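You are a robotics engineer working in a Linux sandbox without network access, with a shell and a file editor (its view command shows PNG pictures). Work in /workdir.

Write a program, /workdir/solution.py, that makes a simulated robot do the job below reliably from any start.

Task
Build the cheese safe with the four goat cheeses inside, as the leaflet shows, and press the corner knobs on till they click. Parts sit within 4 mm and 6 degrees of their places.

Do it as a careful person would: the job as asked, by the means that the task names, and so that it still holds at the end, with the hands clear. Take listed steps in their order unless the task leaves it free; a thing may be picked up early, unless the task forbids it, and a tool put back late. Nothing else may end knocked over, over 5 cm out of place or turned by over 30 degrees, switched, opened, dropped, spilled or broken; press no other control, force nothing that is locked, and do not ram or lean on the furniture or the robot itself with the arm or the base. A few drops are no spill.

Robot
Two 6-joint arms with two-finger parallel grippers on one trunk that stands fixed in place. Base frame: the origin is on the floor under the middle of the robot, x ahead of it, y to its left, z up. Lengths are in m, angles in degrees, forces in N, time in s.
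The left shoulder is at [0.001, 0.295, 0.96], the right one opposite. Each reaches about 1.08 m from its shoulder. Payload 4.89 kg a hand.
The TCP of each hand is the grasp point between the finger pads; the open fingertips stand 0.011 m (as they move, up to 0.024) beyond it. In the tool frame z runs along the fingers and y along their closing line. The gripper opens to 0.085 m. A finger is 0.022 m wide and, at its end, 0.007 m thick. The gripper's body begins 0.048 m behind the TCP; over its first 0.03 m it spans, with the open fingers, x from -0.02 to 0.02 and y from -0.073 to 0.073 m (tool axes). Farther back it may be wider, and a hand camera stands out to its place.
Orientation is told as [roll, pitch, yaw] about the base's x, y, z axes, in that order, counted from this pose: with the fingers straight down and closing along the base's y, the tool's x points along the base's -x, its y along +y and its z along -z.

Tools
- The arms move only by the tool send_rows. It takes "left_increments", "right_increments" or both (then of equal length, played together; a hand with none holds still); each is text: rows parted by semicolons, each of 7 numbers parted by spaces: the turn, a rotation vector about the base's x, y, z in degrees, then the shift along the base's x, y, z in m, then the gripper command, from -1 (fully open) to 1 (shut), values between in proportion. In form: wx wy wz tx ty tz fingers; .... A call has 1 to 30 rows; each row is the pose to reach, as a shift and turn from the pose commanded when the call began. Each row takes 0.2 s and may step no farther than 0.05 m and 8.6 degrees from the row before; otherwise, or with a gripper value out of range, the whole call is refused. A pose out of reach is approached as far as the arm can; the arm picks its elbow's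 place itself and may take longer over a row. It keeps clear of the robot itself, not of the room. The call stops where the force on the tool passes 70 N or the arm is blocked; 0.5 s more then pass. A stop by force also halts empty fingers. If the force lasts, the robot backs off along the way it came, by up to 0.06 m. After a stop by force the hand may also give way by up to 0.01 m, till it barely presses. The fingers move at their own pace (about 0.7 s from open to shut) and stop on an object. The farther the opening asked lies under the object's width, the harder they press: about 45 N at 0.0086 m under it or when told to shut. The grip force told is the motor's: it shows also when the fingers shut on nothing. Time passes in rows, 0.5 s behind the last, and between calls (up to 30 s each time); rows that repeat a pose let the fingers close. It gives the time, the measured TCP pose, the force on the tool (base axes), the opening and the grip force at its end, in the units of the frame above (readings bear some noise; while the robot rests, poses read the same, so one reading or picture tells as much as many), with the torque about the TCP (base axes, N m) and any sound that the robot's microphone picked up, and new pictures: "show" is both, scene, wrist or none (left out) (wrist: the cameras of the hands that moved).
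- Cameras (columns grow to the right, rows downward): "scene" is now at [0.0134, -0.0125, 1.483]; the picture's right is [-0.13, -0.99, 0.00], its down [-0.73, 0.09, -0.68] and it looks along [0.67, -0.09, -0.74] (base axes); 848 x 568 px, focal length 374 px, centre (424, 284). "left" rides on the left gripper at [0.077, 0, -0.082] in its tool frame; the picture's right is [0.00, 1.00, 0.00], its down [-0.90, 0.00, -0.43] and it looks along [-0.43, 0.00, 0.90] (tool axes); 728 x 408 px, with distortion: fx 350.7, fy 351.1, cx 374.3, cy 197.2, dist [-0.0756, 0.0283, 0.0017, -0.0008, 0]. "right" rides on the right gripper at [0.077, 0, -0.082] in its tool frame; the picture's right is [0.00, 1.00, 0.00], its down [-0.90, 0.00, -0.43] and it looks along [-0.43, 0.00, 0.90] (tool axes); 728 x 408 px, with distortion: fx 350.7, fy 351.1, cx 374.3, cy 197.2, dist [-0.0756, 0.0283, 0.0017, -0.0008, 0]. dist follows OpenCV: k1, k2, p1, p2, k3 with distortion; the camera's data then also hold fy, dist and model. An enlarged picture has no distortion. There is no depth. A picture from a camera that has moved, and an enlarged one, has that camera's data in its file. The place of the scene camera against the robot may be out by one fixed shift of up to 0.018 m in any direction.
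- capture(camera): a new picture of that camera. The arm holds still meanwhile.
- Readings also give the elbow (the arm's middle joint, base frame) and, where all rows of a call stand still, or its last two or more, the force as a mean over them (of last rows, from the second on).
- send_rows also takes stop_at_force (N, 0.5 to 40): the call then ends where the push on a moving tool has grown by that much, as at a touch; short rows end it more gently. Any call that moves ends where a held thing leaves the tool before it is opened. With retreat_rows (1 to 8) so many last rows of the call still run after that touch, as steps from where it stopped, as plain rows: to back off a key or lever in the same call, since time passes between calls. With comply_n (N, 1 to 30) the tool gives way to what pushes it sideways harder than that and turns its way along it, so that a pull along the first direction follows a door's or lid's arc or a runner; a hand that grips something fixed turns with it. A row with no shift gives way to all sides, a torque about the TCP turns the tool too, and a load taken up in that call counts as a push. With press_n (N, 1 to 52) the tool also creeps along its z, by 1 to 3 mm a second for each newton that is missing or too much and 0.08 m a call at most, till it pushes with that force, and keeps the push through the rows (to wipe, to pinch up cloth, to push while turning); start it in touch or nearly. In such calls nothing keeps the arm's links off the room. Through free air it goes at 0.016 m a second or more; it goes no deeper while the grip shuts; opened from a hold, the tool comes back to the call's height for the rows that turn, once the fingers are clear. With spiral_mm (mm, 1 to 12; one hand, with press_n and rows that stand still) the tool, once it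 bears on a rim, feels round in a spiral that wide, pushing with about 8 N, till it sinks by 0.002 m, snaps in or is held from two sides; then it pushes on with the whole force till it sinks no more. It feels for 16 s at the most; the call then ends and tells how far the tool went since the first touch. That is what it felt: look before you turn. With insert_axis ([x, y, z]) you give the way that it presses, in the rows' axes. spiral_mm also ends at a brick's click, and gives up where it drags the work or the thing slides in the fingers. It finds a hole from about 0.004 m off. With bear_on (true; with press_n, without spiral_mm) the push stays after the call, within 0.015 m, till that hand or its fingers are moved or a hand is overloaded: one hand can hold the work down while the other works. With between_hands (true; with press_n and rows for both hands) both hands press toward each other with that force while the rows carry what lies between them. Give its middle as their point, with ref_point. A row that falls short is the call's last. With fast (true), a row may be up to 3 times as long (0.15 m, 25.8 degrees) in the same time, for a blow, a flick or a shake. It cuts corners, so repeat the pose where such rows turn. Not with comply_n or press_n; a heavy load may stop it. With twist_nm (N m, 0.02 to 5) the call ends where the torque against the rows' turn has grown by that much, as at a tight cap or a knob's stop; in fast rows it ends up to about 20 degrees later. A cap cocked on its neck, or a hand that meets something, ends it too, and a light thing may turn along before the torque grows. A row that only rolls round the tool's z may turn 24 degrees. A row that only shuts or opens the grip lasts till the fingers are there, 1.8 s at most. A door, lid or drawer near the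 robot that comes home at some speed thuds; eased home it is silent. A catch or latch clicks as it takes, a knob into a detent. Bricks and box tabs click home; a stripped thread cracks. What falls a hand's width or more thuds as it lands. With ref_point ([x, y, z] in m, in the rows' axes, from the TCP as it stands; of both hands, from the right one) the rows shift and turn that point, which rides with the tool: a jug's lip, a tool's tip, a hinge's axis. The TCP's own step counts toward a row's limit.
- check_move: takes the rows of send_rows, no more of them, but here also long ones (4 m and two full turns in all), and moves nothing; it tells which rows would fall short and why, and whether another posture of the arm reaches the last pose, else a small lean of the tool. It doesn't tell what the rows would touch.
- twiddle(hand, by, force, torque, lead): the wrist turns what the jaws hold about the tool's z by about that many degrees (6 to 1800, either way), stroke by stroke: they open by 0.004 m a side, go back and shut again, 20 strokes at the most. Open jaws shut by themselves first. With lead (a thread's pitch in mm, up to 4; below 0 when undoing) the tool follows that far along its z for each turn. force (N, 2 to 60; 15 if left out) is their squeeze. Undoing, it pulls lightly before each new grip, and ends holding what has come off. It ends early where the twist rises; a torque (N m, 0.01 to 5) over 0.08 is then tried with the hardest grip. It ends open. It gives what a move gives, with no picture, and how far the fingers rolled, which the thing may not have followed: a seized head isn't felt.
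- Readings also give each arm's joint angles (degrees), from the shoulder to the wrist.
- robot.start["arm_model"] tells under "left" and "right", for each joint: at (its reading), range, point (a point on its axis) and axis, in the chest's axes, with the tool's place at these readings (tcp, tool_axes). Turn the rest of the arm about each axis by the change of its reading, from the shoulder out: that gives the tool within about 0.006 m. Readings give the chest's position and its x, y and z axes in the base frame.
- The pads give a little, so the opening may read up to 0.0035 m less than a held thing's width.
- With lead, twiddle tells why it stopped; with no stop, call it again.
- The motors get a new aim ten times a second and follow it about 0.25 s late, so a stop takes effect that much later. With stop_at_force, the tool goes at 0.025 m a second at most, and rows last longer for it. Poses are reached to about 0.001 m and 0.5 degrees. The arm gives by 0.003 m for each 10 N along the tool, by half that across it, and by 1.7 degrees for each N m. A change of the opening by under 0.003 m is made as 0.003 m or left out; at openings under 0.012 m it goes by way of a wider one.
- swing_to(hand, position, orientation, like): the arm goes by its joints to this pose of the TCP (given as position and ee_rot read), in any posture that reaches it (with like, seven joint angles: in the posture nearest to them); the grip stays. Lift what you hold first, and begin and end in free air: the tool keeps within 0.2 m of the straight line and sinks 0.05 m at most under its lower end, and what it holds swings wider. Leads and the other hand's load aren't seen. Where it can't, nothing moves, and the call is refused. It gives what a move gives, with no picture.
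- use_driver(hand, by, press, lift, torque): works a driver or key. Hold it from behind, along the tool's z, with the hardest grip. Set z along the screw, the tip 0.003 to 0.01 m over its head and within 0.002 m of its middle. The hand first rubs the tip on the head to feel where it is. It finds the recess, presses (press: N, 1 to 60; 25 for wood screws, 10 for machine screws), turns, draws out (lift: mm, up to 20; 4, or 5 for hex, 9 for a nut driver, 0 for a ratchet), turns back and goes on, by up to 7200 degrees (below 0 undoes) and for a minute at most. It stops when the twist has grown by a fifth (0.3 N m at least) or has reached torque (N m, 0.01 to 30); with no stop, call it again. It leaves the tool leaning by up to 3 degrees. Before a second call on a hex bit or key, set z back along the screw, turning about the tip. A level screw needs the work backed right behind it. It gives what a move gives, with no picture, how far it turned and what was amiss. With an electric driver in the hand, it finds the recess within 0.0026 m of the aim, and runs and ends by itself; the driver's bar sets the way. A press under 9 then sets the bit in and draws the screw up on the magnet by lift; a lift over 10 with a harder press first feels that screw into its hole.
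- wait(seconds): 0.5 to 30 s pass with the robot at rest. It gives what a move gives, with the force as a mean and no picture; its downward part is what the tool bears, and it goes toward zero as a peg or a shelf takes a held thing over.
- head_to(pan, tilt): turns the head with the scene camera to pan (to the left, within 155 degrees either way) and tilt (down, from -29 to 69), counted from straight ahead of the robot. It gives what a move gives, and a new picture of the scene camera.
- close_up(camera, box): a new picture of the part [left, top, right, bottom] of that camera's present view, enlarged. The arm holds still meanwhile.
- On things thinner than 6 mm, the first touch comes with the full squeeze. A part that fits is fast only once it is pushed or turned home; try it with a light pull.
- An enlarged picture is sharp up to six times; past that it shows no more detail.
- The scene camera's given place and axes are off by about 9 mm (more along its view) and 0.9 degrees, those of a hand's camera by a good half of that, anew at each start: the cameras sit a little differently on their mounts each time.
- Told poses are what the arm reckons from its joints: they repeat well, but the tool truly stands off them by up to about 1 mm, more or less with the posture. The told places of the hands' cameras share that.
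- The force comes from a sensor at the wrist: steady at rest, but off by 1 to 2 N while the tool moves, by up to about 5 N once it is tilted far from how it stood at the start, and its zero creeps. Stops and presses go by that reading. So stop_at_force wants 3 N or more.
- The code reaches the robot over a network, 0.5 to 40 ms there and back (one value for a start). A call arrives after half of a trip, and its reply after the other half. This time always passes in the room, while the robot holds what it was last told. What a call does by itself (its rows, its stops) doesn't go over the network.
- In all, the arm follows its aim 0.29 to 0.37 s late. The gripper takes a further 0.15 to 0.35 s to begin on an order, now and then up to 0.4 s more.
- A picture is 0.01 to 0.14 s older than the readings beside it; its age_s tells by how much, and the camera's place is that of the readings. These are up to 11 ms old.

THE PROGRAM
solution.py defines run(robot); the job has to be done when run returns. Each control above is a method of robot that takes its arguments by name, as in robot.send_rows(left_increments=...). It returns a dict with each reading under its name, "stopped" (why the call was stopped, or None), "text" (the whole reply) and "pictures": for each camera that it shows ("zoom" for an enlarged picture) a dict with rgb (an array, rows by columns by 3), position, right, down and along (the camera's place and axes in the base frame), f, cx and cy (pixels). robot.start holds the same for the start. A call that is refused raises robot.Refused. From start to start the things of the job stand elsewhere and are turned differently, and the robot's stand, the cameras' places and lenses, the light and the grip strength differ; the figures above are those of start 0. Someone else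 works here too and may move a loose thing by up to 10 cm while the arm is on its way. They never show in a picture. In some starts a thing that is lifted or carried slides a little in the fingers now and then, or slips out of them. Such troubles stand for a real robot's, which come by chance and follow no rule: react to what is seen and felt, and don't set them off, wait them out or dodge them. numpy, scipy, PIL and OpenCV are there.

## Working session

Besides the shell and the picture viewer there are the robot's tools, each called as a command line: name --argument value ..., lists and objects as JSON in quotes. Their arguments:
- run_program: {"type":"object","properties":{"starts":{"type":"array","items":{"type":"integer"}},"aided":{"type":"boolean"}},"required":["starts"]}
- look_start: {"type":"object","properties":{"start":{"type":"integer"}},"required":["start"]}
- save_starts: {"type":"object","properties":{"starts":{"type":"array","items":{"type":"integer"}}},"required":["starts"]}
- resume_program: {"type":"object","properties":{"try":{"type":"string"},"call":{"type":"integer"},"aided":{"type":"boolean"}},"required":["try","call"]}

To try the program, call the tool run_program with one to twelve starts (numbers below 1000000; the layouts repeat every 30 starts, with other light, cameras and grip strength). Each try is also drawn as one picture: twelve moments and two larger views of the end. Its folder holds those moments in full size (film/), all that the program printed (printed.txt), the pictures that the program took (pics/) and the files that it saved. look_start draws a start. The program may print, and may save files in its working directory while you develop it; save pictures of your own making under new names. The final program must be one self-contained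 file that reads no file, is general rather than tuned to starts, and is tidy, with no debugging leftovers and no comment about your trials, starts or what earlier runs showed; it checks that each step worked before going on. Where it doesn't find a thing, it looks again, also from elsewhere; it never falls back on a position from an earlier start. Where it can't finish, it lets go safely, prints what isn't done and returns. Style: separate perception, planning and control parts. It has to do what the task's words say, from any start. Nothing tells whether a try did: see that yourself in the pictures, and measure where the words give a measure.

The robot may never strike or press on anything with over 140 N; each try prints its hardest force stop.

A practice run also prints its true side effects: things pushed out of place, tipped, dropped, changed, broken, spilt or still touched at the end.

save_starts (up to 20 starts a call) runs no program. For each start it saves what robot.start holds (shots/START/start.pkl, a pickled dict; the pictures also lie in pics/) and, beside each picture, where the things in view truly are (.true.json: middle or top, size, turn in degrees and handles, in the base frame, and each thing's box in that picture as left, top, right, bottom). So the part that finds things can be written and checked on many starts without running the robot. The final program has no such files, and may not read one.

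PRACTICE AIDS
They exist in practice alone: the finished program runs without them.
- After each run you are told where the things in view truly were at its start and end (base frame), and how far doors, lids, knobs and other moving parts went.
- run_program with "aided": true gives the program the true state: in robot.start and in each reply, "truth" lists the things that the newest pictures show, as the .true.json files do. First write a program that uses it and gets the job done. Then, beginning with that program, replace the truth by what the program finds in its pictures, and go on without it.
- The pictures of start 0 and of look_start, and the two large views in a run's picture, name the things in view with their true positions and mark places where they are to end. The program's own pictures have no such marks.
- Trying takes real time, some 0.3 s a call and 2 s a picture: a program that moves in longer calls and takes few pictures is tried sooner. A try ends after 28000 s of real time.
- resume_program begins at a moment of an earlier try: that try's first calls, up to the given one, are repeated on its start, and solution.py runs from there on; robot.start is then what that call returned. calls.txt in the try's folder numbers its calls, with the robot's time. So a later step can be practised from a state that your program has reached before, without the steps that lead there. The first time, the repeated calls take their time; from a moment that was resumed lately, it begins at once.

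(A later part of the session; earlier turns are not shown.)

```bash
cd /workdir; cat src/40_plan.py
```

```text
# ======================================================================================
# Planning
# ======================================================================================

ROW_SHIFT, ROW_TURN = 0.045, 8.2
HOVER = 0.012


def backed_off(tool, length):
    return tool @ shift(-length * Z)


def stand_off(kind):
    """How far behind its grasp the hand stops to look at a part."""
    return kind.height - kind.hold.height + kind.hold.depth + 0.035


def approach(kind, grip, slant):
    """The tool's poses on its way to a grip: where it looks at the part, comes round it, and closes on it."""
    entry = backed_off(grip, 0.016) @ slant
    return backed_off(entry, stand_off(kind) - 0.016), entry, grip @ slant


def lean_of(tool):
    return tilt_of(tool @ DOWN)


def entry_height(kind):
    """How far above its place a part is brought through the open air."""
    return HOVER + (PIN_TOP - FLOOR_TOP if kind in (PANEL, FRONT) else kind.travel)


def leaning(spin, lean):
    """The tool turned about the upright, with its fingers leaning away from the camera's side."""
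    return turn(spin * Z) @ turn(-lean * Y) @ DOWN


@functools.lru_cache(maxsize=None)
def grips(kind):
    """The tool's poses in the part's frame, by spin and lean, and the leans."""
    hold = kind.hold
    leans = np.arange(hold.leans[0], hold.leans[1] + 1, 5)
    drops = hold.depth * np.cos(np.radians(leans)) + FINGER_HALF_WIDTH * np.abs(np.sin(np.radians(leans)))
    heights = np.maximum(hold.height, hold.lowest + drops)
    return np.array([[backed_off(raised(leaning(spin, lean), height), fingertip(hold.width) - hold.depth)
                      for lean, height in zip(leans, heights)]
                     for spin in np.arange(0, 360, hold.step)]), leans


class Kinematics:
    """The arm's joints for poses of the tool, in the posture that it starts in."""

    LINK_RADIUS = 0.05
    LINK = Shape([block(LINK_RADIUS, LINK_RADIUS, -LINK_RADIUS, LINK_RADIUS)])

    def __init__(self, start, side):
        model = start["arm_model"][side]
        points = np.array(model["point"]) + start["chest position"]
        sideways = np.array(model["axis"][1])
        tcp = np.array(model["tcp"]) + start["chest position"]
        forward = np.array(model["tool_axes"][2])
        self.shoulder = np.array([*points[0, :2], points[1, 2]])
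        self.offset = (points[5] - self.shoulder) @ sideways
        self.span = sum(np.linalg.norm(np.cross(points[b] - points[a], sideways)) for a, b in ((1, 3), (3, 4)))
        self.tool = (tcp - points[5]) @ forward
        self.wrist = np.linalg.norm(tcp - self.tool * forward - points[5])
        self.roll_limit = model["range"][6][1] - 5

    def solve(self, tools):
        """For each pose: the reach to spare, the tool's spin with its turns counted, and points in the arm."""
        axes = tools[..., :3, :3]
        centre = tools[..., :3, 3] - self.tool * axes[..., 2]
        x, y, _ = np.moveaxis(centre - self.shoulder, -1, 0)
        heading = np.arctan2(y, x) - np.arcsin(np.clip(self.offset / np.hypot(x, y), -1, 1))
        sideways = np.stack([-np.sin(heading), np.cos(heading), 0 * heading], axis=-1)
        ahead = unit(np.cross(axes[..., 2], sideways))
        bend = centre - self.wrist * ahead
        forearm = bend - self.offset * sideways
        roll = np.degrees(np.arctan2((axes[..., 1] * ahead).sum(-1), -(axes[..., 0] * ahead).sum(-1)))
        spare = self.span - np.linalg.norm(forearm - self.shoulder, axis=-1)
        joints = [centre + 0.07 * axes[..., 2], centre, bend, forearm, (2 * forearm + self.shoulder) / 3]
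        links = [a + share * (b - a) for a, b in zip(joints, joints[1:]) for share in (0, 0.33, 0.67)]
        wrist_free = (np.abs(roll) < self.roll_limit) & (np.abs((axes[..., 2] * sideways).sum(-1)) < 0.92)
        return np.where(wrist_free, spare, -1), np.degrees(heading) - roll, np.stack(links, axis=-2)

    def bodies(self, tool, opening):
        """The hand and the arm, for the other arm to keep clear of."""
        return [(hand(opening), tool), *((self.LINK, shift(link)) for link in self.solve(tool)[2][1:])]

    def coordinates(self, tool):
        """Position, lean (a level rotation vector) and spin; straight lines in these suit the wrist."""
        upward = -tool[:3, 2]
        lean = unit(np.cross(Z, upward)) * angle_between(Z, upward)
        spin = yaw_of(turn(-lean) @ tool @ DOWN)
        spin += 360 * np.round((self.solve(tool)[1] - spin) / 360)
        return np.array([*tool[:3, 3], *lean[:2], spin])

    @staticmethod
    def poses(coordinates):
        poses = np.tile(np.eye(4), (len(coordinates), 1, 1))
        poses[:, :3, :3] = (Rotation.from_rotvec(coordinates[:, 3:] * (1, 1, 0), degrees=True)
                            * Rotation.from_rotvec(coordinates[:, 3:] * Z, degrees=True)).as_matrix()
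        poses[:, :3, 3] = coordinates[:, :3]
        return poses @ DOWN


class Obstacles:
    """Bodies to keep clear of, with their faces in the base frame."""

    def __init__(self, bodies):
        self.solids = []
        for shape, pose in bodies:
            for solid in shape.solids:
                normals = solid.planes[:, :3] @ pose[:3, :3].T
                corners = apply(pose, solid.corners)
                self.solids.append((normals, solid.planes[:, 3] - normals @ pose[:3, 3],
                                    corners.min(axis=0), corners.max(axis=0)))

    def gaps(self, points, far):
        """How far each point is from the nearest body, up to far."""
        flat = points.reshape(-1, 3)
        gaps = np.full(len(flat), far)
        columns = flat.T.copy()
        for normals, offsets, low, high in self.solids:
            near = np.flatnonzero(columns[2] < high[2] + far)
            for axis in (0, 1):
                values = columns[axis, near]
                near = near[(values > low[axis] - far) & (values < high[axis] + far)]
            gaps[near] = np.minimum(gaps[near], (flat[near] @ normals.T + offsets).max(axis=1))
        return gaps.reshape(points.shape[:-1])


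@dataclass
class Job:
    """One part to be put into one slot or, where it has none, to be set upright."""

    part: Part
    grip: np.ndarray  # the tool in the part's frame
    slot: int = None
    seat: np.ndarray = field(default_factory=lambda: np.eye(4))  # how the part is to end, in the floor's frame
    slant: np.ndarray = field(default_factory=lambda: np.eye(4))  # how the tool is off the grip until it closes

    @property
    def kind(self):
        return self.part.kind

    @property
    def opening(self):
        return self.kind.catch.opening if self.slot is None else self.kind.hold.opening

    def approach(self):
        return approach(self.kind, self.part.pose @ self.grip, self.slant)

    def skin(self):
        """Points on the shut hand and the part in it, in the tool's frame."""
        return np.vstack([hand(self.kind.hold.width).skin, apply(inverse(self.grip), self.kind.body.skin)])

    def hover(self, floor):
        """The tool's pose from which the camera sees both the part and its place."""
        above = raised(floor @ self.seat @ self.grip, entry_height(self.kind))
        return shift(-self.kind.aside * unit(above[:3, 0] * (X + Y))) @ above


@dataclass
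class Route:
    line: np.ndarray  # its corners, in the coordinates of Kinematics
    rows: list        # the tool's poses
    cost: float


class Planner:
    """Chooses grasps, viewpoints and routes that the arm reaches without touching anything."""

    SPARE_REACH = 0.006
    IMPOSSIBLE = 1e4

    def __init__(self, kinematics, world):
        self.kinematics = kinematics
        self.world = world
        self.misses = []  # the tool's poses in which the fingers failed to take a part

    def obstacles(self, held=None, extra=()):
        """What stands in the way of the empty hand, or of the hand with that part."""
        world = self.world
        others = [(stand.kind.stand, stand.pose) for stand in world.stands] if held else world.helper
        return Obstacles([world.ground, world.leaflet, *world.bodies(held), *others, *extra])

    def lift(self, part, pose):
        """How far the part has to be raised from a pose to get clear of all around it."""
        rises = np.arange(0, 0.2, 0.002)
        points = apply(pose, part.kind.body.skin) + (rises[:, None, None] - 0.004) * Z
        return rises[np.argmax(self.obstacles(part).gaps(points, 0.01).min(axis=1) > 0.0075)]

    def clearance(self, tools, skin, obstacles, far=0.025):
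        """The least gap of the skin (points in the tool's frame) and the arm; -1 where out of reach."""
        spare, _, links = self.kinematics.solve(tools)
        reached = spare > self.SPARE_REACH
        radius = self.kinematics.LINK_RADIUS
        gaps = np.full(spare.shape, -1.0)
        gaps[reached] = np.minimum(obstacles.gaps(apply_each(tools[reached], skin), far).min(axis=-1),
                                   obstacles.gaps(links[reached], far + radius).min(axis=-1) - radius)
        return gaps

    def strain(self, stages, most_lean=65):
        """How bad it is for the arm to reach each tool's pose, in all of its stages."""
        spare = np.min([self.kinematics.solve(stage)[0] for stage in stages], axis=0)
        possible = (spare > self.SPARE_REACH) & (lean_of(stages[0]) < most_lean)
        return np.where(possible, 1500 * np.maximum(0.03 - spare, 0), self.IMPOSSIBLE)

    def distrust(self, tools):
        """How much each pose is like one in which a grasp has failed."""
        return sum(150 * (np.abs((tools - miss)[..., :3, :] * (1, 1, 1, 30)).max(axis=(-2, -1)) < 0.3)
                   for miss in self.misses)

    def add_crowding(self, costs, tools, skin, obstacles, wanted, least=0.002):
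        """Raises the costs of those poses that leave less room than is wanted."""
        possible = costs < self.IMPOSSIBLE
        gaps = self.clearance(tools[possible], skin, obstacles, wanted)
        costs[possible] += np.where(gaps >= least, 2000 * (wanted - gaps), self.IMPOSSIBLE)

    def grip_costs(self, kind, pose, rise, obstacles):
        """How bad each grip is for a part that stands at the pose and is lifted or lowered by rise."""
        tools = pose @ grips(kind)[0]
        stages = [tools, *(backed_off(tools, length) for length in (0.008, 0.025, stand_off(kind))),
                  raised(tools, rise)]
        costs = self.strain(stages) + self.distrust(tools)
        for stage, wanted in zip(stages, (0.002, 0.008, 0.008, 0.016)):
            self.add_crowding(costs, stage, hand(kind.hold.opening).skin, obstacles, wanted)
        return costs, self.kinematics.solve(tools)[1]

    def jobs(self, parts, here):
        """Ways to put one of these parts, all of one kind, into a free slot, the best first.

        Parts are shared out so that the last slot can still be filled when the others are.
        """
        world, kind = self.world, parts[0].kind
        (tools, leans), slots = grips(kind), world.free_slots(kind)
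        picks = [self.grip_costs(kind, part.pose, self.lift(part, part.pose), self.obstacles()) for part in parts]
        filled = self.obstacles(parts[0], [(kind.body, world.floor @ kind.slots[slot]) for slot in slots])
        places = [self.grip_costs(kind, world.floor @ kind.slots[slot], entry_height(kind), filled) for slot in slots]
        turns = np.arange(0, 360, kind.symmetry or kind.hold.step)
        spin_now = self.kinematics.solve(here)[1]
        totals = np.empty((len(parts), len(slots), len(turns), *tools.shape[:2]))
        for i, j, k in np.ndindex(totals.shape[:3]):
            pick_cost, pick_spin = picks[i]
            place_cost, place_spin = (np.roll(values, -round(turns[k] / kind.hold.step), axis=0)
                                      for values in places[j])
            totals[i, j, k] = (pick_cost + place_cost + np.abs(leans) + 0.3 * np.abs(place_spin - pick_spin)
                               + 0.05 * np.abs(pick_spin - spin_now))
        shared = np.full(totals.shape[:2], 500.0)
        shared[linear_sum_assignment(np.minimum(totals.min(axis=(2, 3, 4)), self.IMPOSSIBLE))] = 0
        shared += 600 * np.array([[distance(part.pose, world.floor)] for part in parts])
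        totals += shared[:, :, None, None, None]
        offered = set()
        for flat in np.argsort(totals, axis=None)[:np.sum(totals < self.IMPOSSIBLE)]:
            i, j, k, spin, lean = np.unravel_index(flat, totals.shape)
            manner = i, spin * kind.hold.step // 60
            if manner not in offered:
                offered.add(manner)
                note("job", kind.name, slots[j], turns[k], spin * kind.hold.step, leans[lean], totals.flat[flat])
                yield totals.flat[flat], Job(parts[i], tools[spin, lean], slots[j],
                                             kind.slots[slots[j]] @ turn(turns[k] * Z))

    def choose(self, parts, here):
        """The best job for one of these parts, counting the way to its slot, or None."""
        options = []
        for count, (cost, job) in enumerate(self.jobs(parts, here) if parts else ()):
            if count >= 20 or len(options) >= 3 or any(total < cost + 60 for total, _ in options):
                break
            lifted = raised(job.part.pose @ job.grip, self.lift(job.part, job.part.pose))
            route = self.carry_route(job, lifted, job.hover(self.world.floor))
            if route:
                options.append((cost + 2 * route.cost, job))
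                note("option", route.cost, len(route.rows))
        return min(options, key=lambda option: option[0])[1] if options else None

    def carry_route(self, job, start, goal, extra=()):
        return self.route(start, goal, job.skin(), self.obstacles(job.part, extra), job)

    def knob_press(self, slot):
        """The pose in which the shut fingers stand on the knob in this slot, or None."""
        seat = self.world.floor @ KNOB.slots[slot]
        tools = seat @ grips(KNOB)[0]
        tools[..., :3, 3] = apply(seat, KNOB.height * Z) - fingertip(0.0) * tools[..., :3, 2]
        costs = self.strain([tools, raised(tools, 2 * HOVER)]) + lean_of(tools)
        return tools[np.unravel_index(costs.argmin(), costs.shape)] if costs.min() < self.IMPOSSIBLE else None

    def viewpoint(self, target, heading, lean, obstacles, height):
        """A pose over the target with the camera on it, at about that heading, lean and height; or None."""
        swings, tilts, heights = np.array(list(itertools.product(
            np.arange(-180, 180, 15), np.arange(-20, 41, 10), height - np.array((0, 0.03, 0.06))))).T
        tools = np.array([leaning(heading + swing, tilt) for swing, tilt in zip(swings, tilts)])
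        cameras, sights = tools[:, :3, :3] @ CAMERA_PLACE, tools[:, :3, :3] @ turn(-17 * Y)[:3, 2]
        tools[:, :3, 3] = target - cameras + sights * ((heights + cameras[:, 2]) / sights[:, 2])[:, None]
        gaps = self.clearance(tools, hand(FULL_OPENING).skin, obstacles)
        usable = (gaps > 0.02) & (self.kinematics.solve(tools)[0] > 0.015)
        costs = 0.3 * np.abs(swings) + np.abs(tilts - lean) - 300 * heights + self.IMPOSSIBLE * ~usable
        return tools[np.argmin(costs)] if usable.any() else None

    @staticmethod
    def detours(start, goal, count):
        """Lines of six corners from start to goal: straight, over the top, and round about."""
        upward, way = np.eye(6)[2], goal - start
        lines = [[start] * 3 + [goal] * 3]
        for top in max(start[2], goal[2]) + np.arange(0, 0.25, 0.02):
            above = start + (top - start[2]) * upward, goal + (top - goal[2]) * upward
            for share in (0, 0.2, 0.4, 0.6):
                climb = above[0] + share * (above[1] - above[0])
                lines.append([start, climb + (start[2] - top) * upward, climb, above[1], goal, goal])
        generator = np.random.default_rng(0)
        rises = generator.uniform(0, 0.16, (count, 2, 1)) * generator.integers(0, 2, (count, 2, 1))
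        vias = start + np.sort(generator.uniform(-0.3, 1.3, (count, 2))).clip(0, 1)[..., None] * way
        vias[..., :2] += generator.normal(0, 0.05, (count, 1, 2)) + generator.normal(0, 0.025, (count, 2, 2))
        vias[..., 2] += 0.18 * generator.uniform(0, 1, (count, 1)) ** 2
        vias[::2, 0, 2] = start[2] + rises[::2, 0, 0]
        ends = np.array([start, goal]) + rises * upward
        return np.array(lines + [[start, first, *via, last, goal] for (first, last), via in zip(ends, vias)])

    def efforts(self, lines, job):
        """The rows that each line takes. They count more where a job's part is high up, or near the table's edge."""
        legs = np.diff(lines, axis=1)
        rows = np.ceil(np.maximum(np.linalg.norm(legs[..., :3], axis=2) / ROW_SHIFT,
                                  np.linalg.norm(legs[..., 3:], axis=2) / ROW_TURN) - 0.01)
        rows += 0.7 * (rows > 0)
        if job:
            board, poses = self.world.board, self.kinematics.poses(lines.reshape(-1, 6)) @ inverse(job.grip)
            _, across, height = apply(inverse(board.pose), poses[:, :3, 3]).reshape(len(lines), -1, 3).T
            nearness = 1 - (across - board.ys[0]) / (0.1 + 0.4 * job.kind.height)
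            risks = (15 * height + (5 + 100 * job.kind.height) * nearness.clip(0)).T
            rows *= 1 + (risks[:, 1:] + risks[:, :-1]) / 2
        return rows.sum(axis=1)

    def route(self, start, goal, skin, obstacles, job=None):
        """A quick way from start to goal with room to spare, or None."""
        kinematics = self.kinematics
        ends = kinematics.coordinates(start), kinematics.coordinates(goal)
        end_gaps = self.clearance(np.array([start, goal]), skin, obstacles)

        def room(samples):
            gaps = self.clearance(kinematics.poses(samples), skin, obstacles)
            unavoidable = np.minimum(*(gap + 0.25 * np.linalg.norm(samples[:, :3] - end[:3], axis=1)
                                       for gap, end in zip(end_gaps, ends)))
            return np.min(gaps[gaps < unavoidable - 0.001], initial=0.025)

        def improved(best, lines):
            for effort, line in sorted(zip(self.efforts(lines, job), lines), key=lambda pair: pair[0]):
                if best and effort > best.cost:
                    break
                rows = to_rows(line)
                steps = np.arange(0.25, len(rows) - 0.99, 0.25)
                samples = np.column_stack([np.interp(steps, np.arange(len(rows)), column) for column in rows.T])
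                for stride in (7, 1):
                    least = room(samples[stride // 2::stride])
                    cost = effort + 1000 * (0.025 - least)
                    if least < 0.005 or best and cost > best.cost:
                        break
                else:
                    best = Route(line, list(kinematics.poses(rows[1:])), cost)
            return best

        best = improved(None, self.detours(*ends, 200)) or improved(None, self.detours(*ends, 1000))
        generator = np.random.default_rng(0)
        for _ in range(6 if best and job else 0):
            best = improved(best, variations(best.line, generator))
        return best


def variations(line, generator, count=40):
    """Lines like this one, with some of the inner corners moved a little or toward a neighbour."""
    lines = np.tile(line, (count, 1, 1))
    lines[:, 1:-1, :3] += generator.normal(0, 0.015, (count, 4, 3)) * generator.integers(0, 2, (count, 4, 1))
    for other in lines:
        corner = generator.integers(1, 5)
        other[corner] += min(generator.uniform(0, 2), 1) * (other[corner + generator.choice((-1, 1))] - other[corner])
    return lines


def to_rows(line):
    """Cuts a line of corners into rows; the arm waits a row at each sharp corner so as not to cut it."""
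    rows, previous = [line[0]], np.zeros(3)
    for start, end in zip(line, line[1:]):
        step = end - start
        size = max(np.linalg.norm(step[:3]) / ROW_SHIFT, np.linalg.norm(step[3:]) / ROW_TURN)
        if size < 0.01:
            continue
        if previous.any() and angle_between(previous, step[:3]) > 35:
            rows.append(start)
        rows += list(np.linspace(start, end, int(np.ceil(size)) + 1)[1:])
        previous = step[:3]
    return np.array(rows + [line[-1]] * (len(rows) == 1))
```

```bash
cd /workdir; cat dev/show.sh; ls runs/022_start357; dev/show.sh 022_start357 95 240 200 | head -150
```

```text
#!/bin/bash
# show.sh run from to : compact log
sed -E 's/stopped in row ([0-9]+) \(right hand\): the force on the tool changed.{0,40}/FS\1/; s/stopped in row ([0-9]+) \(right hand\): /STOP\1 /; s/; the commanded pose is now the//; s/np.float64//g; s/send_rows //; s/\{.stop_at_force.: ([0-9]+)\}/f\1/; s/ M \[[^]]*\]//' /workdir/runs/$1/log.txt | grep -v -E "facings|capture$" | awk -v a=$2 -v b=$3 '{if (match($0,/^   #[0-9]+/)) n=substr($0,5,RLENGTH-4)+0; if (n>=a && n<=b) print}' | cut -c1-${4:-190}
calls.txt
film
film.png
log.txt
pics
printed.txt
rec.pkl
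solution.py
   #95 202.6 n5  [0.9061, -0.2649, 0.969] [-0.2, -5.8, 46.1] F [0.3, -0.6, -0.8] w 0.036 0.0  
 placed post 0 q 0.00/0 (0.0 0.0 0.0 mm; -0.0 -0.0 -0.0) err(0.5 0.3 0.9; yaw 0.2 tilt 0)
 placed post 1 q 0.00/0 (0.0 0.0 0.0 mm; -0.0 0.0 0.0) err(0.7 -0.5 1.0; yaw 0.2 tilt 0)
 placed post 2 q 0.86/510 (0.1 -0.2 0.0 mm; 0.0 -0.0 -0.0) err(-0.1 -0.8 0.7; yaw 0.2 tilt 0)
== call 96 t 203 cpu 45 built 8
  job post 3 0 90 15 162.5294
  option 38.155 13
  job post 3 0 0 10 171.5828
  option 38.1969 15
  job post 3 0 180 -10 171.6312
  option 38.1969 15
  job post 3 0 270 -15 226.7864
   #97 206.1 n4  [0.9518, -0.3977, 0.9561] [0.3, -14.9, 46.0] F [0.4, 1.2, -0.2] w 0.036 0.0  
 loose post q 0.81/450 (0.4 -0.3 -0.0 mm; 0.0 0.0 0.9) err(1.0 -0.1 1.4; yaw 0.9 tilt 0)
   #99 210.2 n3 f4 [0.9666, -0.3827, 0.8758] [0.2, -15.0, 46.5] F [0.3, 0.0, 0.5] w 0.036 0.2  
   #100 211.7 n1  [0.9665, -0.3827, 0.8758] [0.2, -15.0, 46.5] F [0.0, 0.3, 0.6] w 0.02 39.1  
   #101 214.7 n9  [0.8812, -0.2887, 0.9687] [0.4, -11.0, 14.8] F [-0.4, 0.3, -1.1] w 0.032 0.1  
   #102 216.2 n1  [0.8815, -0.2887, 0.9686] [0.4, -11.0, 14.8] F [0.2, 0.3, -1.1] w 0.0 29.7  
DROPPED ('post', 3) at 0.10 [0.0699 0.0262 0.0934]
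 MISHAP the post has slipped out of the fingers
   #104 217.7 n4  [0.7682, -0.2711, 1.0426] [0.1, -0.2, 16.3] F [0.3, -0.3, -0.5] w 0.0851 0.1  
 placed post 0 q 0.88/273 (-0.4 0.5 -0.2 mm; -0.0 0.1 -0.1) err(0.0 -0.5 1.2; yaw 0.2 tilt 0)
 placed post 1 q 0.93/441 (0.1 -0.4 -0.3 mm; -0.0 -0.1 -0.1) err(-0.3 -0.1 1.2; yaw 0.2 tilt 0)
 placed post 2 q 0.90/603 (-0.4 -0.6 -0.1 mm; -0.0 -0.0 -1.0) err(0.2 0.2 1.0; yaw 0.2 tilt 0)
 placed post 3 q 0.14/537 (0.7 -1.4 -0.2 mm; 0.0 0.1 -0.0) err(-149.5 0.0 1.2; yaw -89.8 tilt 0)
== call 105 t 218 cpu 48 built 8
   #106 220.8 n11  [0.8756, -0.4033, 1.043] [0.3, -9.8, 101.3] F [-0.6, 0.8, -0.6] w 0.0851 0.1  
   #108 222.9 n7  [0.7899, -0.3788, 1.0428] [-0.1, -10.1, 46.3] F [0.8, -0.4, -0.2] w 0.0851 0.0  
   #110 225.5 n9  [0.7686, -0.2696, 1.0424] [0.1, -9.9, -23.8] F [0.2, -0.7, -0.5] w 0.0851 0.0  
  guesses post [0.5377 0.5072 0.4693]
 suspect post q 0.56/1602 uvh [0.0882 0.0024 0.0615] tilt 126 yaw 139 err [ 2.9 -6.7 11. ] true tilt 69
 suspect post q 0.62/1695 uvh [0.0823 0.0021 0.0649] tilt 126 yaw -90 err [-1.5 -2.8 14.4] true tilt 69
 suspect post q 0.58/1329 uvh [0.0824 0.0074 0.0532] tilt 68 yaw 107 err [2.2 1.  2.7] true tilt 69
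   #112 232.0 n2  [0.8307, -0.2913, 1.0019] [0.1, -9.7, -33.5] F [0.5, 0.5, -0.4] w 0.0851 0.0  
   #114 235.4 n13  [0.8494, -0.3553, 1.0015] [0.0, -10.1, 66.2] F [0.3, 1.0, 0.0] w 0.0851 0.0  
 fallen post rough 0.71 q 0.72 [ 612. 1074.] moved (-2.4 -1.1 159.8 mm; -174.8 -8.4 -2.7) uvh [0.0813 0.0042 0.0588] tilt 60 yaw -92 err [-0.8 -0.6  8.3] true tilt 69
   #116 239.4 n13  [0.8343, -0.2875, 0.9906] [0.0, -9.8, -34.0] F [0.0, -0.9, -0.5] w 0.0851 0.0  
   #118 242.8 n13  [0.8522, -0.3518, 0.9904] [0.1, -10.0, 66.2] F [0.3, 0.6, -0.2] w 0.0851 0.0  
 fallen post rough 0.69 q 0.70 [456. 558.] moved (0.9 8.5 145.9 mm; 124.2 126.4 -2.9) uvh [0.0909 0.0071 0.045 ] tilt 110 yaw -111 err [ 8.1 -5.1 -5.6] true tilt 69
  catches post 101 58.068
  meeting 27.0709 0.02 0.0 90.0 [-0.0163  0.      0.028 ]
 catch post cost 58 lean 45 slant (0.0 -6.3 0.8 mm; -15.0 0.0 0.0) grip [-0.     -0.0163  0.109 ] tilt 90
   #120 254.0 n13  [0.8769, -0.4034, 0.8464] [-40.7, -19.9, 141.5] F [0.7, 0.5, 0.4] w 0.0324 0.2  
 fallen post rough 0.92 q 0.94 [1111.] moved (-0.8 -1.0 146.3 mm; 179.5 0.7 -0.6) uvh [0.0816 0.0055 0.0505] tilt 69 yaw -112 err [ 0.3  0.1 -0. ] true tilt 69
  catches post 109 57.7391
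  meeting 83.2431 0.0097 80.0 76.8901 [-0.     -0.0141  0.0632]
 catch post cost 58 lean 45 slant (0.0 -6.3 0.8 mm; -15.0 0.0 0.0) grip [0.     0.0163 0.037 ] tilt 90
   #122 257.5 n1  [0.8777, -0.4053, 0.8463] [-41.6, -20.5, 142.3] F [0.4, 1.6, 1.1] w 0.0324 0.0  
 fallen post rough 0.91 q 0.94 [1097.] moved (0.3 -0.2 -0.2 mm; -0.1 -0.1 0.1) uvh [0.0818 0.0054 0.0503] tilt 69 yaw -112 err [ 0.4 -0.  -0.3] true tilt 69
   #124 262.4 n3 f4 [0.8974, -0.348, 0.7912] [-41.3, -20.9, 142.2] F [0.0, 0.9, 0.4] w 0.0324 0.1  
   #125 263.9 n1  [0.8974, -0.3481, 0.7912] [-41.3, -20.8, 142.2] F [0.1, 0.9, 0.8] w 0.02 39.0  
  meeting 82.2478 0.0101 80.0 77.0581 [-0.     -0.0141  0.0632]
   #126 272.6 n30  [0.8037, -0.1482, 0.8624] [54.0, 16.5, -1.2] F [0.7, 1.8, 1.6] w 0.02 38.5  
   #127 279.2 n30  [0.7011, -0.0835, 0.9508] [-67.7, 25.2, -145.9] F [-0.3, 1.6, 2.3] w 0.02 39.2  
   #128 282.5 n11  [0.6398, -0.0446, 1.004] [-74.3, -49.0, -162.0] F [-0.8, 1.8, 2.3] w 0.02 39.2  
 held post q 0.83/944 vs grip (0.1 -0.4 -0.5 mm; 0.0 -0.1 0.0) err(-0.3 0.3 0.1; yaw -82.6 tilt 41)
   #130 286.8 L14  [0.5554, 0.0215, 1.0336] [70.1, -48.1, -115.9] F [7.1, -0.4, -2.8] w 0.0553 0.1  
   #131 290.2 L2 f4 [0.6079, -0.0233, 1.0184] [70.4, -48.2, -116.2] F [6.3, -0.3, -2.8] w 0.0553 0.0  
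   #132 295.9 L1  [0.6069, -0.0233, 1.0187] [70.9, -48.1, -116.6] F [4.8, -0.1, 0.3] w 0.0328 38.3  
   #133 298.0 L4  [0.5565, 0.0222, 1.033] [70.9, -48.1, -116.6] F [7.6, -0.4, -2.5] w 0.0547 0.0  
   #134 301.6 L14  [0.35, 0.5498, 1.2005] [0.0, 0.1, 0.0] F [0.3, 0.0, -0.1] w 0.0547 0.0  
 MISHAP the other hand didn't get hold of the post
   #135 308.0 n10 f3 [0.6401, -0.0446, 0.873] [-74.2, -49.0, -162.1] F [-1.2, 1.2, 2.3] w 0.02 38.6 FS5
   #136 310.1 n5  [0.6799, -0.1155, 0.8882] [-74.2, -49.1, -162.1] F [-1.6, 1.8, 3.3] w 0.032 0.1  ['the right wrist leant on something, up to 6 N', 'heard: thud']
   #137 316.9 n30  [0.7506, -0.2594, 1.082] [4.8, 2.5, 1.6] F [-0.2, 0.6, 0.2] w 0.0851 0.0  ['the right wrist leant on something, up to 6 N']
   #138 317.9 n2  [0.7679, -0.2711, 1.0426] [-0.2, -0.1, 16.1] F [0.3, 0.1, 0.5] w 0.0851 0.1  
 placed post 0 q 0.84/273 (-0.2 0.4 -0.2 mm; 0.0 0.0 -0.0) err(0.7 0.3 1.2; yaw 0.2 tilt 0)
 placed post 1 q 0.98/444 (0.2 -0.5 -0.3 mm; -0.0 -0.1 -0.3) err(-0.1 -0.0 1.3; yaw 0.2 tilt 0)
 placed post 2 q 0.88/603 (-0.4 -0.6 -0.3 mm; -0.0 -0.0 -1.2) err(-0.4 -0.7 1.1; yaw 0.2 tilt 0)
 placed post 3 q 0.12/531 (1.2 -0.3 -0.2 mm; 0.0 0.1 -0.1) err(-0.7 -149.6 1.1; yaw 90.2 tilt 0)
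== call 139 t 318 cpu 69 built 8
   #140 321.4 n13  [0.6514, -0.1571, 1.0428] [-0.1, -10.0, 116.3] F [0.6, 1.0, -0.6] w 0.0851 0.1  
   #142 323.9 n9  [0.5417, -0.1407, 1.0422] [-0.1, -10.0, 46.0] F [0.1, -0.1, 0.3] w 0.0851 0.1  
   #144 326.5 n9  [0.5199, -0.031, 1.042] [0.0, -9.9, -23.9] F [0.9, -0.4, -0.3] w 0.0851 0.1  
  guesses post [0.5689 0.5685 0.5613]
 suspect post q 0.28/336 uvh [0.1675 0.2268 0.0707] tilt 1 yaw 5 err [172.5  45.7 -17.9] true tilt 0
 suspect post q 0.33/369 uvh [0.1692 0.2158 0.0306] tilt 119 yaw -114 err [166.2  36.6 -58. ] true tilt 0
 suspect post q 0.33/351 uvh [0.1554 0.2229 0.0413] tilt 55 yaw 77 err [161.1  51.3 -47.3] true tilt 0
   #146 331.0 n4  [0.4931, -0.0543, 1.0423] [0.0, -10.0, 1.1] F [1.0, 0.4, -0.6] w 0.0851 0.1  
   #148 333.4 n8  [0.5637, -0.0803, 1.042] [0.1, 0.1, 61.3] F [0.7, 0.4, -1.6] w 0.0851 0.0  
   #150 335.7 n8  [0.7187, -0.1904, 1.0425] [0.2, -0.2, 121.2] F [-0.3, -0.5, 0.1] w 0.0851 0.0  
  guesses post [0.6685 0.6397 0.6385]
 suspect post q 0.89/2223 uvh [-0.3417  0.0007  0.0102] tilt 90 yaw 12 err [-0.5 -0.1  0.6] true tilt 90
 suspect post q 0.28/453 uvh [0.1695 0.2216 0.0704] tilt 178 yaw 98 err [170.4  40.6 -18.2] true tilt 0
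 suspect post q 0.26/522 uvh [0.1674 0.2181 0.0396] tilt 124 yaw 121 err [166.5  39.5 -49. ] true tilt 0
   #152 346.3 n19  [0.5244, 0.0011, 0.9468] [-0.2, -10.1, -33.9] F [0.7, -0.4, 0.0] w 0.0851 0.1  
   #154 349.7 n13  [0.543, -0.0628, 0.9475] [0.2, -10.0, 66.3] F [0.0, 0.3, 0.0] w 0.0851 0.0  
 fallen post rough 0.96 q 0.96 [ 375. 1095.] moved (0.3 0.4 0.5 mm; 0.6 -0.3 -89.2) uvh [-0.3418  0.0002  0.0097] tilt 90 yaw 9 err [-0.9 -0.4  0.2] true tilt 90
  catches post 184 32.6872
  meeting 86.1444 0.0103 80.0 97.0924 [-0.     -0.0163  0.064 ]
 catch post cost 47 lean 15 slant (0.0 0.0 0.0 mm; 0.0 0.0 0.0) grip [0.     0.0206 0.0405] tilt 105
   #156 357.8 n26  [0.597, 0.0228, 0.853] [-2.4, -14.6, -124.2] F [-0.7, 0.0, 0.7] w 0.032 0.0  
 fallen post rough 0.93 q 0.94 [864.] moved (0.8 -0.4 -0.3 mm; -0.5 -0.3 0.0) uvh [-0.3414  0.0006  0.01  ] tilt 90 yaw 9 err [-0.3 -0.4  0.4] true tilt 90
   #158 362.4 n3 f4 [0.5832, 0.0073, 0.7731] [-2.3, -15.1, -124.7] F [-0.3, -0.3, -0.2] w 0.032 0.0  
   #159 363.8 n1  [0.5832, 0.0073, 0.7731] [-2.2, -15.2, -124.7] F [-0.3, -0.2, -0.1] w 0.02 38.5  
  meeting 85.7408 0.0104 80.0 97.0759 [-0.     -0.0163  0.064 ]
   #160 371.0 n30  [0.6304, -0.0219, 1.017] [9.6, 43.3, -38.2] F [-0.4, 1.5, 1.5] w 0.02 38.7  
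   #161 374.1 n12  [0.5925, -0.0794, 1.0427] [79.6, 10.0, 28.3] F [-1.4, 2.1, 2.3] w 0.02 38.8  
 held post q 0.91/1026 vs grip (-0.1 0.8 -0.2 mm; 0.2 0.2 0.2) err(-0.0 0.5 -0.4; yaw 119.4 tilt 102)
   #163 377.7 L14  [0.5339, 0.0103, 1.0248] [-97.0, 12.3, 43.7] F [7.9, -0.3, -3.7] w 0.0547 0.1  
   #164 381.1 L2 f4 [0.5838, -0.038, 1.0337] [-97.2, 12.3, 43.7] F [8.5, -0.4, -3.7] w 0.0547 0.1  
   #165 386.8 L1  [0.5838, -0.0378, 1.0332] [-97.1, 12.3, 43.7] F [8.4, 0.2, -4.8] w 0.0328 38.8  
   #166 388.9 L4  [0.5346, 0.0108, 1.0253] [-97.1, 12.2, 43.8] F [8.5, -0.9, -3.9] w 0.0547 0.0  
   #167 392.5 L14  [0.3497, 0.5498, 1.2003] [-0.1, 0.0, -0.1] F [-0.2, -0.1, 0.3] w 0.0547 0.0  
 MISHAP the other hand didn't get hold of the post
   #168 400.2 n10 f3 [0.597, -0.0767, 0.9186] [79.2, 8.5, 28.3] F [-1.0, 2.1, 2.1] w 0.02 38.4 STOP5 the arm was blocked (hand on something outside); the comman ['the right wrist leant on something, u
   #169 402.3 n5  [0.6371, -0.1476, 0.934] [79.2, 8.4, 28.3] F [-2.5, 1.7, 3.2] w 0.032 0.1  ['heard: thud', 'hardest press of base, trunk or arm so far: 79 N', 'stops so far: 1']
   #170 405.6 n13  [0.7684, -0.2714, 1.0431] [0.1, 0.2, 16.2] F [0.2, 0.8, -0.4] w 0.0851 0.1  ['hardest press of base, trunk or arm so far: 79 N', 'stops so far: 1']
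 placed post 0 q 0.84/279 (-0.2 0.5 -0.2 mm; 0.0 0.0 -0.3) err(1.4 -0.1 1.1; yaw 0.2 tilt 0)
 placed post 1 q 0.93/441 (-0.0 -0.4 -0.2 mm; -0.0 0.0 -0.5) err(-0.3 -0.8 1.2; yaw 0.2 tilt 0)
 placed post 2 q 0.92/600 (-0.6 -0.7 -0.1 mm; 0.0 0.0 -1.0) err(-1.0 -0.4 1.1; yaw 0.2 tilt 0)
 placed post 3 q 0.11/531 (0.7 -0.8 -0.2 mm; 0.0 0.1 -0.1) err(-0.4 -149.0 1.1; yaw 90.2 tilt 0)
== call 171 t 406 cpu 82 built 8
   #172 409.1 n13  [0.6318, -0.1388, 1.042] [-0.1, -9.9, 116.0] F [0.3, 0.0, 0.9] w 0.0851 0.1  ['hardest press of base, trunk or arm so far: 79 N', 'stops so far: 1']
   #174 411.6 n9  [0.5221, -0.122, 1.0418] [0.1, -10.2, 46.1] F [0.2, -0.3, -1.1] w 0.0851 0.2  ['hardest press of base, trunk or arm so far: 79 N', 'stops so far: 1']
   #176 414.2 n9  [0.5009, -0.0118, 1.0422] [-0.2, -10.0, -23.8] F [0.5, -1.3, -0.6] w 0.0851 0.1  ['hardest press of base, trunk or arm so far: 79 N', 'stops so far: 1']
  guesses post [0.572  0.5717 0.5656]
 suspect post q 0.30/333 uvh [0.1698 0.2236 0.0691] tilt 178 yaw 100 err [172.3  41.3 -19.4] true tilt 0
 suspect post q 0.28/423 uvh [0.1724 0.2189 0.0251] tilt 118 yaw -56 err [170.9  36.1 -63.5] true tilt 0
 suspect post q 0.34/393 uvh [0.1479 0.2139 0.0406] tilt 55 yaw 140 err [149.8  49.4 -48. ] true tilt 0
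   #178 419.0 n4  [0.4934, -0.0544, 1.0425] [0.0, -10.0, 1.3] F [0.6, 0.7, -0.3] w 0.0851 0.1  ['hardest press of base, trunk or arm so far: 79 N', 'stops so far: 1']
   #180 421.4 n8  [0.5633, -0.0803, 1.0428] [0.3, 0.0, 61.4] F [-0.1, 0.0, 0.2] w 0.0851 0.0  ['hardest press of base, trunk or arm so far: 79 N', 'stops so far: 1']
   #182 422.7 n3  [0.4905, -0.0113, 1.0429] [0.0, 0.0, 46.1] F [1.2, 0.0, -0.4] w 0.0851 0.0  ['hardest press of base, trunk or arm so far: 79 N', 'stops so far: 1']
  guesses post [0.7065 0.666  0.644 ]
 suspect post q 0.94/2379 uvh [-0.3345 -0.0371  0.0114] tilt 90 yaw 10 err [ 0.8 -0.3  1.8] true tilt 90
 suspect post q 0.62/2880 uvh [-0.3319 -0.0386  0.0131] tilt 90 yaw 7 err [ 1.5 -3.2  3.6] true tilt 90
 suspect post q 0.34/474 uvh [0.1482 0.2111 0.0426] tilt 56 yaw 80 err [148.1  47.2 -46. ] true tilt 0
   #184 432.3 n10  [0.5044, -0.0319, 0.9485] [0.1, -10.0, -33.8] F [-0.2, 0.0, -0.6] w 0.0851 0.1  ['hardest press of base, trunk or arm so far: 79 N', 'stops so far: 1']
   #186 435.7 n13  [0.5217, -0.0961, 0.948] [0.1, -9.9, 66.3] F [0.0, 1.1, -0.2] w 0.0851 0.1  ['hardest press of base, trunk or arm so far: 79 N', 'stops so far: 1']
 fallen post rough 0.93 q 0.93 [ 39. 660.] moved (-0.3 -0.4 -0.7 mm; 0.1 0.3 2.6) uvh [-0.3349 -0.0378  0.0115] tilt 90 yaw 3 err [-0.  -0.5  1.9] true tilt 90
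   #188 439.9 n13  [0.5048, -0.0349, 0.9501] [0.0, -10.2, -33.9] F [0.0, -1.2, -0.4] w 0.0851 0.0  ['hardest press of base, trunk or arm so far: 79 N', 'stops so far: 1']
   #190 443.2 n13  [0.5231, -0.0989, 0.9503] [0.0, -10.1, 66.2] F [-0.3, 1.1, -0.7] w 0.0851 0.0  ['hardest press of base, trunk or arm so far: 79 N', 'stops so far: 1']
 fallen post rough 0.69 q 0.69 [ 57. 396.] moved (-0.1 1.6 0.9 mm; -0.8 0.1 -177.1) uvh [-0.3328 -0.0396  0.0144] tilt 89 yaw -172 err [ 0.2 -3.3  4.9] true tilt 90
   #192 445.9 n7  [0.7189, -0.1904, 1.043] [0.1, -0.2, 121.2] F [-0.3, -0.3, -0.2] w 0.0851 0.0  ['hardest press of base, trunk or arm so far: 79 N', 'stops so far: 1']
   #194 450.3 n18  [0.645, -0.1518, 1.0427] [-0.1, -10.2, -24.0] F [1.1, -1.3, -0.4] w 0.0851 0.1  ['hardest press of base, trunk or arm so far: 79 N', 'stops so far: 1']
   #196 452.8 n9  [0.7789, -0.289, 1.0425] [0.0, 0.0, 46.3] F [0.0, 0.3, 0.1] w 0.0851 0.1  ['hardest press of base, trunk or arm so far: 79 N', 'stops so far: 1']
  guesses post [0.7079 0.6567 0.5532]
 suspect post q 0.92/1464 uvh [-0.3329 -0.0367  0.0114] tilt 89 yaw -174 err [ 2.1 -1.1  1.8] true tilt 90
 suspect post q 0.68/1089 uvh [-0.3302 -0.057   0.0115] tilt 102 yaw 46 err [-10.  -17.6   1.9] true tilt 90
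 suspect post q 0.27/690 uvh [0.1816 0.2349 0.0651] tilt 178 yaw -169 err [188.6  41.2 -23.5] true tilt 0
   #198 461.6 n10  [0.5049, -0.0328, 0.9486] [-0.1, -10.2, -33.8] F [0.7, -0.9, 0.0] w 0.0851 0.0  ['hardest press of base, trunk or arm so far: 79 N', 'stops so far: 1']
   #200 465.0 n13  [0.5236, -0.0968, 0.9478] [-0.1, -9.7, 66.0] F [0.4, 0.1, -0.2] w 0.0851 0.1  ['hardest press of base, trunk or arm so far: 79 N', 'stops so far: 1']
 fallen post rough 0.87 q 0.86 [ 33. 585.] moved (0.9 0.8 -0.8 mm; 1.6 -1.0 95.4) uvh [-0.3342 -0.0377  0.0099] tilt 91 yaw 169 err [ 0.6 -0.9  0.3] true tilt 90
   #202 468.3 n10  [0.7338, -0.2578, 1.0424] [-0.1, -9.7, -13.8] F [-0.3, -0.6, -1.7] w 0.0851 0.0  ['hardest press of base, trunk or arm so far: 79 N', 'stops so far: 1']
   #204 471.6 n13  [0.8939, -0.3826, 1.0426] [0.0, 0.0, 91.4] F [-0.1, -0.1, -0.9] w 0.0851 0.1  ['hardest press of base, trunk or arm so far: 79 N', 'stops so far: 1']
   #206 475.5 n16  [0.8704, -0.3446, 1.0423] [0.0, -9.9, -33.9] F [0.5, -0.7, 0.0] w 0.0851 0.0  ['hardest press of base, trunk or arm so far: 79 N', 'stops so far: 1']
  guesses post [0.7072 0.6614 0.5316]
 suspect post q 1.00/42 uvh [-0.3335 -0.0376  0.0129] tilt 90 yaw 9 err [ 1.1 -1.4  3.3] true tilt 90
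 suspect post q 0.75/24 uvh [-0.3313 -0.0616  0.0274] tilt 1 yaw 139 err [-13.9 -20.2  17.8] true tilt 90
 suspect post q 0.24/1272 uvh [0.1847 0.2318 0.0645] tilt 1 yaw 3 err [188.7  36.9 -24. ] true tilt 0
```

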